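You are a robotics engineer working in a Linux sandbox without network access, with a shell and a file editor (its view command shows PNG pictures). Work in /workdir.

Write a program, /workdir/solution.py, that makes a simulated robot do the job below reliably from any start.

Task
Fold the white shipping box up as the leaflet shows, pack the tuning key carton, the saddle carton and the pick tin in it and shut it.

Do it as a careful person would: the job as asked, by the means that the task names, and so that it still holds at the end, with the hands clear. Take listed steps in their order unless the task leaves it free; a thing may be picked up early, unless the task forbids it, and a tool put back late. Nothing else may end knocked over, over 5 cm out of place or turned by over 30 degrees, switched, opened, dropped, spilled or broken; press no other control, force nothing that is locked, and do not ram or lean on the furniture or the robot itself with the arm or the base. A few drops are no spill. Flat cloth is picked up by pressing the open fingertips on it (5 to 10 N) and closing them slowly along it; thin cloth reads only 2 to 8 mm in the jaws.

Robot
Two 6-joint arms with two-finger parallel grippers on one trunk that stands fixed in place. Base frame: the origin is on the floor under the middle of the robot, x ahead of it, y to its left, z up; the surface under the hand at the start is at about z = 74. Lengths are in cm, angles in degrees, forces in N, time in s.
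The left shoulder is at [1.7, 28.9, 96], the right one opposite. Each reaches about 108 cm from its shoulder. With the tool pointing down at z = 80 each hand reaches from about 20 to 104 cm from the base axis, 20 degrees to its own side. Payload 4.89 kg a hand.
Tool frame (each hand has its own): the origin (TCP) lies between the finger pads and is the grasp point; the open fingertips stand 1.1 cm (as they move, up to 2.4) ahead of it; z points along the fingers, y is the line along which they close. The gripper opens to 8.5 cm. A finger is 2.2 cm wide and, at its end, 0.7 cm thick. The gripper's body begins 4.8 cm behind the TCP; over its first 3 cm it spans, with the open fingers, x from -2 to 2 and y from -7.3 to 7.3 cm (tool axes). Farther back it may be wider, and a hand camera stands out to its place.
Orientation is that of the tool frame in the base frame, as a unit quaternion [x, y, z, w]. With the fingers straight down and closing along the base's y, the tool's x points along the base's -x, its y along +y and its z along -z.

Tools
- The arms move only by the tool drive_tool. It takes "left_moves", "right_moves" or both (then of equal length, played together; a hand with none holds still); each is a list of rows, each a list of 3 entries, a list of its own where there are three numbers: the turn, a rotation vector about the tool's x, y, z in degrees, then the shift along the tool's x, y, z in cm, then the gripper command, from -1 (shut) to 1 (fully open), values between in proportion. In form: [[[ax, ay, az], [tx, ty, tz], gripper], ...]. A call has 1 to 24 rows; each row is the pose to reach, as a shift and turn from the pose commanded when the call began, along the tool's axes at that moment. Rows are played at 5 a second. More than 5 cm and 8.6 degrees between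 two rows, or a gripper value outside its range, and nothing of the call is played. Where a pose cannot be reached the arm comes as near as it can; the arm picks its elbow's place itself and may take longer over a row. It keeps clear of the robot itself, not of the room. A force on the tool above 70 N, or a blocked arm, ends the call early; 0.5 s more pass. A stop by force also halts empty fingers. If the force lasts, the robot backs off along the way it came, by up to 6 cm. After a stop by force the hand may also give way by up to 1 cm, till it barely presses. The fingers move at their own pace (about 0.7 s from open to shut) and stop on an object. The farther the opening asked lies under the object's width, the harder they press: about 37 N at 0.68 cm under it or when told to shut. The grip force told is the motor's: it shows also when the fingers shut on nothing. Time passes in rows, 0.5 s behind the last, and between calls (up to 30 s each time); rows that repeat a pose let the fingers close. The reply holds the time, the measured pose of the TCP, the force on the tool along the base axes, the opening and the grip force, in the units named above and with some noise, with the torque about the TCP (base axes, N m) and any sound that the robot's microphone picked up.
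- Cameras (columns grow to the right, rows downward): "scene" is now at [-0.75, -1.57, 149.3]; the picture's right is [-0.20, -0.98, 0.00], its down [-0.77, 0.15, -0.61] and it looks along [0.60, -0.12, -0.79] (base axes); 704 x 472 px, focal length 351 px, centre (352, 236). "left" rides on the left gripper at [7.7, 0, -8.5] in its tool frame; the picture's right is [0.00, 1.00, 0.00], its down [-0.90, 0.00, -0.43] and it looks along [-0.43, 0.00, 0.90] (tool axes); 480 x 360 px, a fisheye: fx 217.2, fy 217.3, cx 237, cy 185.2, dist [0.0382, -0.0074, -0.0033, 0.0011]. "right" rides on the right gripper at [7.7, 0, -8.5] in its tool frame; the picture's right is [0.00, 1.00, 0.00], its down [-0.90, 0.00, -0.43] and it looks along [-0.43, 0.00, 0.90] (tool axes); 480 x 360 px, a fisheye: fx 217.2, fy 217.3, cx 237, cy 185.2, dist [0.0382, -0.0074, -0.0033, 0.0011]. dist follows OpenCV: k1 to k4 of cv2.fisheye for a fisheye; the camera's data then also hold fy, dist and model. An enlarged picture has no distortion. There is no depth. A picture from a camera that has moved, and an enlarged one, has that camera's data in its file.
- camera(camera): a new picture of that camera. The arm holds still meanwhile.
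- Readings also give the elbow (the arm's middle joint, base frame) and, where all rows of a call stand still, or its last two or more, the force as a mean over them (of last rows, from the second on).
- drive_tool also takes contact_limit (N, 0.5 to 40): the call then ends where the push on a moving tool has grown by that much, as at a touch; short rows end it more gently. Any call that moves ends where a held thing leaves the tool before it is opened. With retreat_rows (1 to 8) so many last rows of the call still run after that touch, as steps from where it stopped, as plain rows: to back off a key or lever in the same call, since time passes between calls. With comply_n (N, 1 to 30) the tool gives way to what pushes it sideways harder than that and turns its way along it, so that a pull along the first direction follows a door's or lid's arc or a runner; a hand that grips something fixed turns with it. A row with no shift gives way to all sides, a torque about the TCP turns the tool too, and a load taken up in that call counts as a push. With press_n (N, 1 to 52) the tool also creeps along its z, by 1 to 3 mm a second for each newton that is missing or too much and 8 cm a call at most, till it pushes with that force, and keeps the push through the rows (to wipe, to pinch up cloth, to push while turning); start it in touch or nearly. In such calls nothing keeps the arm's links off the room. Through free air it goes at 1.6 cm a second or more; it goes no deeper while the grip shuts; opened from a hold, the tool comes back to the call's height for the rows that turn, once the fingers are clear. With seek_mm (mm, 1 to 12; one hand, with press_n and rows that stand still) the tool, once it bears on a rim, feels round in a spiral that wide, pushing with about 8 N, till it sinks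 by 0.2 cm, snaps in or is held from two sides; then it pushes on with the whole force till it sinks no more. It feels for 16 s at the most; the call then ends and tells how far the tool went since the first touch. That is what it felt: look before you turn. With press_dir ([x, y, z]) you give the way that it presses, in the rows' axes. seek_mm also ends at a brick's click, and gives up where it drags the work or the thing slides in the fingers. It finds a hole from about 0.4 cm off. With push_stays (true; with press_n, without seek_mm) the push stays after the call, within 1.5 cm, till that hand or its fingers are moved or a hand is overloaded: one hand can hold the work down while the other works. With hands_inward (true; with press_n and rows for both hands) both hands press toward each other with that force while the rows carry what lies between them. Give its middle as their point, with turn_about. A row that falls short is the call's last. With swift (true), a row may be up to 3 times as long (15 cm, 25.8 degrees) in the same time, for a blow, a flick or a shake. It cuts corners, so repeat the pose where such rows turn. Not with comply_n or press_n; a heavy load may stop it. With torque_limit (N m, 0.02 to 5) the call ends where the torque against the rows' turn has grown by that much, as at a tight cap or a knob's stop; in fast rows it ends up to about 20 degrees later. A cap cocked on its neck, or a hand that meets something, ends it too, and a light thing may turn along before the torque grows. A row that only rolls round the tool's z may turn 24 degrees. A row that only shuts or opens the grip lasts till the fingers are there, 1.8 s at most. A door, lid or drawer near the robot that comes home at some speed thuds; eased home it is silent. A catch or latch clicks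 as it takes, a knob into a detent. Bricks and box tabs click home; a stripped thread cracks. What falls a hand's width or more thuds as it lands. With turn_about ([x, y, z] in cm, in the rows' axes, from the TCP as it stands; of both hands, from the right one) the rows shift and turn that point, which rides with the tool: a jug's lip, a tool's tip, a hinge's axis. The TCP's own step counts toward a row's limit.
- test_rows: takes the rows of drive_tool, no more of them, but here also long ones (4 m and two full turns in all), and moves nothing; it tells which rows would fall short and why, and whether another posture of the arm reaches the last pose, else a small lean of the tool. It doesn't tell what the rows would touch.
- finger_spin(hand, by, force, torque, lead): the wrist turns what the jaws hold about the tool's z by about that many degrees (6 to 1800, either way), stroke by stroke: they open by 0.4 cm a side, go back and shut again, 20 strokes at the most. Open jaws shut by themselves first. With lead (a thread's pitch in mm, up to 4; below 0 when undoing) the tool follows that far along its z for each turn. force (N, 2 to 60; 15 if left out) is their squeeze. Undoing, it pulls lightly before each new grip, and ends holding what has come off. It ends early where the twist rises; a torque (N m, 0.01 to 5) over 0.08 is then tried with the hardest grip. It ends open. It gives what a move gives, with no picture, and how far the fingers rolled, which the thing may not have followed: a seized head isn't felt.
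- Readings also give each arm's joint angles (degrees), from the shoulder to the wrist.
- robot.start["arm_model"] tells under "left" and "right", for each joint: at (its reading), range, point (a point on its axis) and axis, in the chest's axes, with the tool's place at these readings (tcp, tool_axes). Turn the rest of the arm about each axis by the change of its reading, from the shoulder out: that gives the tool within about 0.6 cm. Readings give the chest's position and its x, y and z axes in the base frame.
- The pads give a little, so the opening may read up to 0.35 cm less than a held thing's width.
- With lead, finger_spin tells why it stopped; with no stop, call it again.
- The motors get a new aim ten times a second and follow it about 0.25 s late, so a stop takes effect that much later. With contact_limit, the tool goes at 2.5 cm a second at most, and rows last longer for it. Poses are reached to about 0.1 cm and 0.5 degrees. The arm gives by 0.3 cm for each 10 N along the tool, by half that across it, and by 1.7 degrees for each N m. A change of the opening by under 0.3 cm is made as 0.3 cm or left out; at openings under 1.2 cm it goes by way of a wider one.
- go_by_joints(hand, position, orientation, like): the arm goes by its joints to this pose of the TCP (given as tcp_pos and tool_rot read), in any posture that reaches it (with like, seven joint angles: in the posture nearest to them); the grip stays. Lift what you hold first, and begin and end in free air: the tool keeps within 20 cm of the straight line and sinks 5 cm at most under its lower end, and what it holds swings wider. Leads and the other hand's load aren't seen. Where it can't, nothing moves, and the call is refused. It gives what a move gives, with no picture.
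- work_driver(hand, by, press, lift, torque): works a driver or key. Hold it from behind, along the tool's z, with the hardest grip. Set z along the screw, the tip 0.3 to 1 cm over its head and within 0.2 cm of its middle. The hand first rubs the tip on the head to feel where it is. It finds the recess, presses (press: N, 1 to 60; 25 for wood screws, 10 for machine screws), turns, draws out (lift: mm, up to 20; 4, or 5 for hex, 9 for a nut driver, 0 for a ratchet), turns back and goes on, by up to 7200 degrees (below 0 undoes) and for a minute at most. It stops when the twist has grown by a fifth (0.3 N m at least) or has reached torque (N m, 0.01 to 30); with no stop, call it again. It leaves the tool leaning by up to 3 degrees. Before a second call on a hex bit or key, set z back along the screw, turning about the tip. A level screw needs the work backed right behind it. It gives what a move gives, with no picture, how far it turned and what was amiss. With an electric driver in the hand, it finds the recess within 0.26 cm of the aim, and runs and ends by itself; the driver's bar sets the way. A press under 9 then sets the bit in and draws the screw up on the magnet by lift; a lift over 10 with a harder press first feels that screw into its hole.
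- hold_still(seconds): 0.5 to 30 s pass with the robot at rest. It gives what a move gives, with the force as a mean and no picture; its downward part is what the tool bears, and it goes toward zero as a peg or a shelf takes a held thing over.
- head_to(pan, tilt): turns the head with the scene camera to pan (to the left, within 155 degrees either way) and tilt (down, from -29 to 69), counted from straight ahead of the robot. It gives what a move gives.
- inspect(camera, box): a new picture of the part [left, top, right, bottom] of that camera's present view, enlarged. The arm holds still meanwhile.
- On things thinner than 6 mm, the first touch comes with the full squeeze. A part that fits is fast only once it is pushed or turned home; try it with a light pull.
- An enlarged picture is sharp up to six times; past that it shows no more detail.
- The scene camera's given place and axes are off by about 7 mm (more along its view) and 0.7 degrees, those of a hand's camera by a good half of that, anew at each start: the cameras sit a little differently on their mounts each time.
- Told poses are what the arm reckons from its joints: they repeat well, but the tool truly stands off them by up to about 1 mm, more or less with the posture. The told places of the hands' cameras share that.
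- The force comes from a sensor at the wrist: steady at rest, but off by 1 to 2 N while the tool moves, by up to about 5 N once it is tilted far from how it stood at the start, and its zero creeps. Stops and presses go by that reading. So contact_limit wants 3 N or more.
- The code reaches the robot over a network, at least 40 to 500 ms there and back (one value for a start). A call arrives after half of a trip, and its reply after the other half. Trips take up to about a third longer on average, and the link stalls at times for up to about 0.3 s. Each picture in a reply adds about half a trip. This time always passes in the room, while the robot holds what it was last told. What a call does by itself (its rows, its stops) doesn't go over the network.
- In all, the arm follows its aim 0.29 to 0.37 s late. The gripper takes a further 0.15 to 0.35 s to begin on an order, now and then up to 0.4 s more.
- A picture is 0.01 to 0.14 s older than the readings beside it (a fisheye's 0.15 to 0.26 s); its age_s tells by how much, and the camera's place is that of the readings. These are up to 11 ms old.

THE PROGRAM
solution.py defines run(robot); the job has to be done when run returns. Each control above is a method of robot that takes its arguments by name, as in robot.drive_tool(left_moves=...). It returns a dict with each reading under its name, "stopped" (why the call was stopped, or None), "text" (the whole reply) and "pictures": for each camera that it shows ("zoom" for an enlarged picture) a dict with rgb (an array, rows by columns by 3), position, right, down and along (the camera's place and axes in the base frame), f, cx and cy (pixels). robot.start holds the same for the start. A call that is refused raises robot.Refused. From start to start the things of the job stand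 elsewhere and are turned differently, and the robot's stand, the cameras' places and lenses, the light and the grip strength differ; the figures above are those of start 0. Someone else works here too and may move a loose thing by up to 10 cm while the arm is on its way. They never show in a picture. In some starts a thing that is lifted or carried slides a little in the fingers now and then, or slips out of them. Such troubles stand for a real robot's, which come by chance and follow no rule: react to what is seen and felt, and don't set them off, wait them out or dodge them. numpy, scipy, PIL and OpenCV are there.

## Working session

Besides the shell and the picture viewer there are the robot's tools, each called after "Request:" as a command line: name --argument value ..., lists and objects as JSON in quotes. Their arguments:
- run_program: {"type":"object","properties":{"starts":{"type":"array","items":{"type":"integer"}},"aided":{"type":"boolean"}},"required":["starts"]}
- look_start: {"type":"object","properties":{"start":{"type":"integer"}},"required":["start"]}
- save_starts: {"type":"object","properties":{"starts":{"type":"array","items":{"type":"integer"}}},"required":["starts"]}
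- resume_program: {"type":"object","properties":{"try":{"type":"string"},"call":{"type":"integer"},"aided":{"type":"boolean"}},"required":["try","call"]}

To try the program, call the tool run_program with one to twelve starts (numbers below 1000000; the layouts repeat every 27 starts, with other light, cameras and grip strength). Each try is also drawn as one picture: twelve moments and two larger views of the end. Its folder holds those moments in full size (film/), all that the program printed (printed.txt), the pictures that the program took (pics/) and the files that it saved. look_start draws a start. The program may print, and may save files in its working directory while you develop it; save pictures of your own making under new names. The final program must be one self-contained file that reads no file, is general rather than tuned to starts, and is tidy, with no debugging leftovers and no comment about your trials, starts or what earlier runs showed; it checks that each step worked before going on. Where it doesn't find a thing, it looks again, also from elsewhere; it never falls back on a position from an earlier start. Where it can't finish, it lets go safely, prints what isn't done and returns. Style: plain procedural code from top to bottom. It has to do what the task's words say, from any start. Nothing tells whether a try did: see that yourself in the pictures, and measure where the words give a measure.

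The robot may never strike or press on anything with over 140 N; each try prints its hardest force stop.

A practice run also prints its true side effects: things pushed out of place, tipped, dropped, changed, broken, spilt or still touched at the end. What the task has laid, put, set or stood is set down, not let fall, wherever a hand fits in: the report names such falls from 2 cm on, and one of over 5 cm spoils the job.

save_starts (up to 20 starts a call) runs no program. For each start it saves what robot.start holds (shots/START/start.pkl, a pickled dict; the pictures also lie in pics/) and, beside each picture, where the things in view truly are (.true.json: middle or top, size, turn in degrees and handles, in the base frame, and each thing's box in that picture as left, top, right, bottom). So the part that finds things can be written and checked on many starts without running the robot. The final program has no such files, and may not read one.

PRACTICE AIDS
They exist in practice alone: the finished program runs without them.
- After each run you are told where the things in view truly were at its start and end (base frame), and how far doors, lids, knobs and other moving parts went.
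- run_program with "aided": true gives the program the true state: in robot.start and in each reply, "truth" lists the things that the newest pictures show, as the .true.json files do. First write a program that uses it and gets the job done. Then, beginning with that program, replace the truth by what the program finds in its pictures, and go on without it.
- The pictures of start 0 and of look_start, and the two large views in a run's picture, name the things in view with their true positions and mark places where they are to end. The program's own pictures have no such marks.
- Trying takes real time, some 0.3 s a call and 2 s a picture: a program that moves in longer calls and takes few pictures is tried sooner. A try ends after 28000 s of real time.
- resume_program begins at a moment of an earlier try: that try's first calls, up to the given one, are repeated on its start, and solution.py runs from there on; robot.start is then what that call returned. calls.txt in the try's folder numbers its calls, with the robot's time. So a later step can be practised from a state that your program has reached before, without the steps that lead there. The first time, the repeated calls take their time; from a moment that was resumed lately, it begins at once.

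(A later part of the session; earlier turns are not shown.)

View /tmp/a.png

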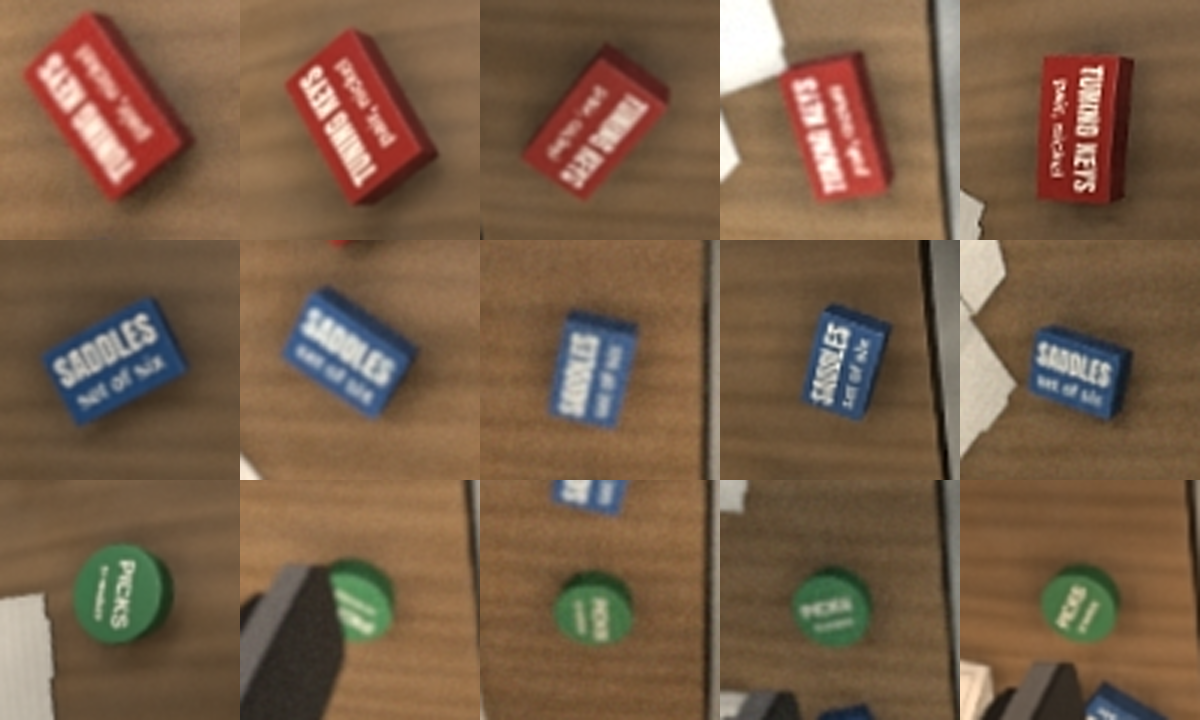

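```bash
cd /workdir; sed -n 1,200p runs/033_start11/solution.py | tail -0; tail -12 runs/033_start11/solution.py; echo ....; tail -12 runs/030_start11/solution.py; echo ....; tail -12 runs/024_start11/solution.py; cat runs/033_start11/printed.txt | cut -c1-220 | head -40; cat runs/024_start11/printed.txt | cut -c1-200 | head -70
```

```text
    ls=np.linspace(66,81,12)
    move(right=[straddle(l) for l in ls],left=[P((0,np.interp(l,[66,72,76,81],[-6.35,-6.6,-6.75,-7.1]),np.interp(l,[66,74],[8.1,6.6])),R) for l in ls],contact_limit=10);bstat();side_look()
    go('left',[P((0,-12,10),R)],step=1);bstat();side_look()
    go('right',[straddle(l) for l in np.linspace(81,91,10)],contact_limit=15);bstat();side_look()
    still(10);side_look()
    go('right',[shift('right',S['B']@V(0,.5,1)),shift('right',S['B']@V(0,.5,14))],step=1);S['only']='';side_look();still(20);side_look()
DRY=False
def run(robot):
    init(robot);S['left']=S['left'][:2]+(.6,)
    look('scene');setbox(S['truth']);S['only']='lid'
    if DRY: grab_front();go('right',on_flap(45,0,45,6,8))
    fold_flap();hold_top();shut()
....
def lid_over(upto=55):
    b,l=lidpose();e=V(0,1,0)
    R=lean(e,45,V(1,0,0));path=tip_path((0,7.65,.15),e,UP,19.6,R,np.linspace(b-3,88,18),2)
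    go('right',[shift('right',UP*3),P(path[0]+V(0,6,12),R),P(path[0]+V(0,5,3),R)]+[P(p,R) for p in path])
    go('right',[on_lid(90,l,8,45) for l in np.linspace(0,15,5)]);bstat()
    go('right',[on_lid(90,l,8,45+l*.5) for l in np.linspace(15,upto,20)],contact_limit=8);bstat();side_look()
DRY=False
def run(robot):
    init(robot);S['left']=S['left'][:2]+(.6,)
    look('scene');setbox(S['truth']);S['only']='lid'
    if DRY: grab_front()
    lid_up();carry(55,-17,192);fold_wing(1);carry(55,-17,178);fold_wing(-1);hold_top();fold_flap(150,15);lid_over()
....
    go(h,[shift(h,S['B']@V(0,1,5)),pose(25.8,6),pose(25.8,.4)],step=2)
    def on(a):
        r=np.interp(a,[3,20,45,75,115],[22.7,21.3,19.5,17,16]);return pose(r*cos(a),r*sin(a))
    go(h,[pose(24,.4)]+[on(a) for a in range(3,30,3)],step=.7);print(bforce(h));snap(W(0,15,5))
    go(h,[on(a) for a in range(30,70,3)]);print(bforce(h));snap(W(0,15,5))
    go(h,[on(a) for a in range(70,110,3)]);print(bforce(h));still(4);snap(W(0,15,5))
    go(h,[on(a) for a in range(110,50,-5)]+[pose(24,18),pose(24,28)]);snap(W(0,15,5))
DRY=False
def run(robot):
    init(robot);setbox(robot.start['truth']);S['right']=S['right'][:2]+(1.5,)
    release('right');go('right',P((0,20,12),lean(V(0,1,0),5,V(1,0,0)),5));grab_front();carry(55,-17,178);bstat();refresh()
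    lid_up();bstat()
lid 40 0
pinch | l tip[-0.21 -7.41  2.51] F[-0.2 -0.2  0. ] w1.0 | r tip[ 0.02 24.46 14.21] F[1.3 1.3 0.2] w0.3  
over | l tip[-0.21 -7.41  2.5 ] F[-0.6  0.2 -0.3] w1.0 | r tip[-0.01 22.61 12.33] F[-0.2  0.8 -0.2] w0.3  
    box [55.0, -17.0, 74.2] yaw 178.0 tilt 0 lid flap=99.4 lid=1.1 left lid wing=90.3 right lid wing=89.9 
    box [55.0, -17.0, 74.2] yaw 178.0 tilt 0 lid flap=55.8 left lid wing=90.3 right lid wing=89.9 
 | l tip[ 0.01 -7.31  5.75] F[ 2.4 -0.5 11.3] w0.0 | r tip[ 0.02 21.37 20.01] F[ 0.4 -0.5 -1.1] w2.0  
 | l tip[-0.04 -7.34  5.69] F[ 1.9 -2.3 11.5] w0.0 | r tip[-0.05  5.26  7.32] F[2.  1.4 2.7] w8.4  
    box [55.0, -17.0, 74.1] yaw 178.0 tilt 0 lid=43.1 back wall=90.5 lid flap=55.7 left lid wing=90.3 
    box [55.0, -17.0, 74.2] yaw 178.0 tilt 0 lid=43.1 back wall=90.5 left lid wing=90.3 right lid wing=89.9 
 | l tip[ 0.02 -8.15  3.52] F[ 0.3 -1.2  1.7] w0.0 | r tip[-0.05  4.37  6.3 ] F[1.1 2.3 1.4] w8.4  
    box [55.0, -17.0, 74.1] yaw 178.0 tilt 0 lid=64.4 back wall=90.5 lid flap=55.7 left lid wing=90.3 
    box [55.0, -16.9, 74.1] yaw 178.0 tilt 0 lid=64.3 back wall=90.5 lid flap=55.7 left lid wing=90.3 right lid wing=89.9 
 | l tip[ 0.01 -6.63  8.19] F[ 0.5 -1.9  2.2] w0.0 | r tip[-0.06  4.5   6.29] F[1.2 3.2 0.7] w8.4  
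    box [55.0, -17.2, 74.1] yaw 178.0 tilt 0 lid flap=91.2 lid=66.5 back wall=89.5 left lid wing=90.3 
 | l tip[-0.02 -7.05  6.6 ] F[0.6 0.7 1.1] w0.0 | r tip[-0.06  3.89  5.44] F[1.7 1.2 2.8] w8.4  
    box [55.0, -16.7, 74.1] yaw 178.0 tilt 0 lid flap=95.4 lid=80.7 back wall=88.8 left lid wing=90.3 
 | l tip[  0.02 -12.01   9.98] F[0.6 0.1 0.6] w0.0 | r tip[-0.07  3.9   5.42] F[1.2 1.2 2.4] w8.4  
    box [55.0, -16.6, 74.1] yaw 178.0 tilt 0 lid=81.7 back wall=88.0 left lid wing=90.3 lid flap=94.4 right lid wing=89.9 
 | l tip[  0.01 -12.     9.98] F[0.3 0.2 0.5] w0.0 | r tip[-0.1   3.68  4.78] F[-0.1  0.3  1.6] w8.4  
    box [55.0, -16.4, 74.1] yaw 178.0 tilt 0 lid=92.0 back wall=87.6 left lid wing=89.8 right lid wing=89.6 lid flap=87.7 
    box [55.0, -16.4, 74.1] yaw 178.0 tilt 0 lid=92.2 back wall=87.6 left lid wing=89.8 right lid wing=89.6 lid flap=87.5 
    box [55.0, -16.4, 74.2] yaw 178.0 tilt 0 wall top=81.1 front wall=89.5 inner wall=98.1 lid flap=87.5 left front ear=89.6 right front ear=89.6 lid=92.2 back wall=87.6 left lid wing=89.8 right lid wing=89.6 left side=8
    box [55.0, -16.4, 74.2] yaw 178.0 tilt 0 wall top=81.1 front wall=89.5 inner wall=98.1 lid flap=87.5 left front ear=89.6 right front ear=89.6 lid=92.2 back wall=87.6 left lid wing=89.8 right lid wing=89.6 left side=8
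 | l tip[-0.02 -7.31  2.5 ] F[ 0.1  0.4 -0.2] w1.0 | r tip[ 2.05 29.23 12.02] F[-0.1  0.7 -0.2] w5.0  
    box [54.8, -17.1, 74.2] yaw 178.0 tilt 0 wall top=80.9 inner wall=99.5 front wall=89.7 left front ear=89.6 right front ear=89.6 left side=90.0 right side=90.0 right back ear=87.2 left back ear=83.
edge 0.0020431021491549434 23.764389810050233 [ 0.31  5.51 -0.4 ]
[-0.12  0.6  -0.5 ]
    box [54.8, -17.1, 74.2] yaw 178.0 tilt 0 wall top=80.9 inner wall=99.5 front wall=89.7 lid flap=12.8 left front ear=89.6 right front ear=89.6 left side=90.0 right side=90.0 right back ear=87.2 
    box [54.8, -17.1, 74.2] yaw 178.0 tilt 0 wall top=80.9 inner wall=99.5 front wall=89.7 lid flap=12.8 left front ear=89.6 right front ear=89.6 left side=90.0 right side=90.0 
[0.79 3.23 0.4 ]
    box [54.8, -17.0, 74.2] yaw 178.0 tilt 0 wall top=80.9 inner wall=99.6 front wall=90.0 lid flap=77.9 left front ear=89.6 right front ear=89.6 left side=90.0 right side=90.0 lid=11.9 right back ear
[-0.18  2.2   1.7 ]
    box [54.8, -17.0, 74.2] yaw 178.0 tilt 0 wall top=80.9 inner wall=99.6 front wall=89.8 lid flap=72.7 left front ear=89.6 right front ear=89.6 lid=69.1 left side=90.0 right side=90.0 right back ear
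[0.85 1.43 1.3 ]
    box [54.8, -17.1, 74.2] yaw 178.0 tilt 0 wall top=80.9 inner wall=99.6 front wall=89.7 lid flap=54.1 left front ear=89.6 right front ear=89.6 left side=90.0 right side=90.0 lid=105.7 right back ea
    box [54.8, -17.1, 74.2] yaw 178.0 tilt 0 wall top=80.9 inner wall=99.6 front wall=89.7 left front ear=89.6 right front ear=89.6 left side=90.0 right side=90.0 right back ear=87.1 left back ear=83.
 | l tip[-0.2  -7.41  2.5 ] F[-0.4 -0.2 -0.2] w1.0 | r tip[ 0.11 31.58 27.95] F[ 1.3  0.9 -0.6] w0.0  
```

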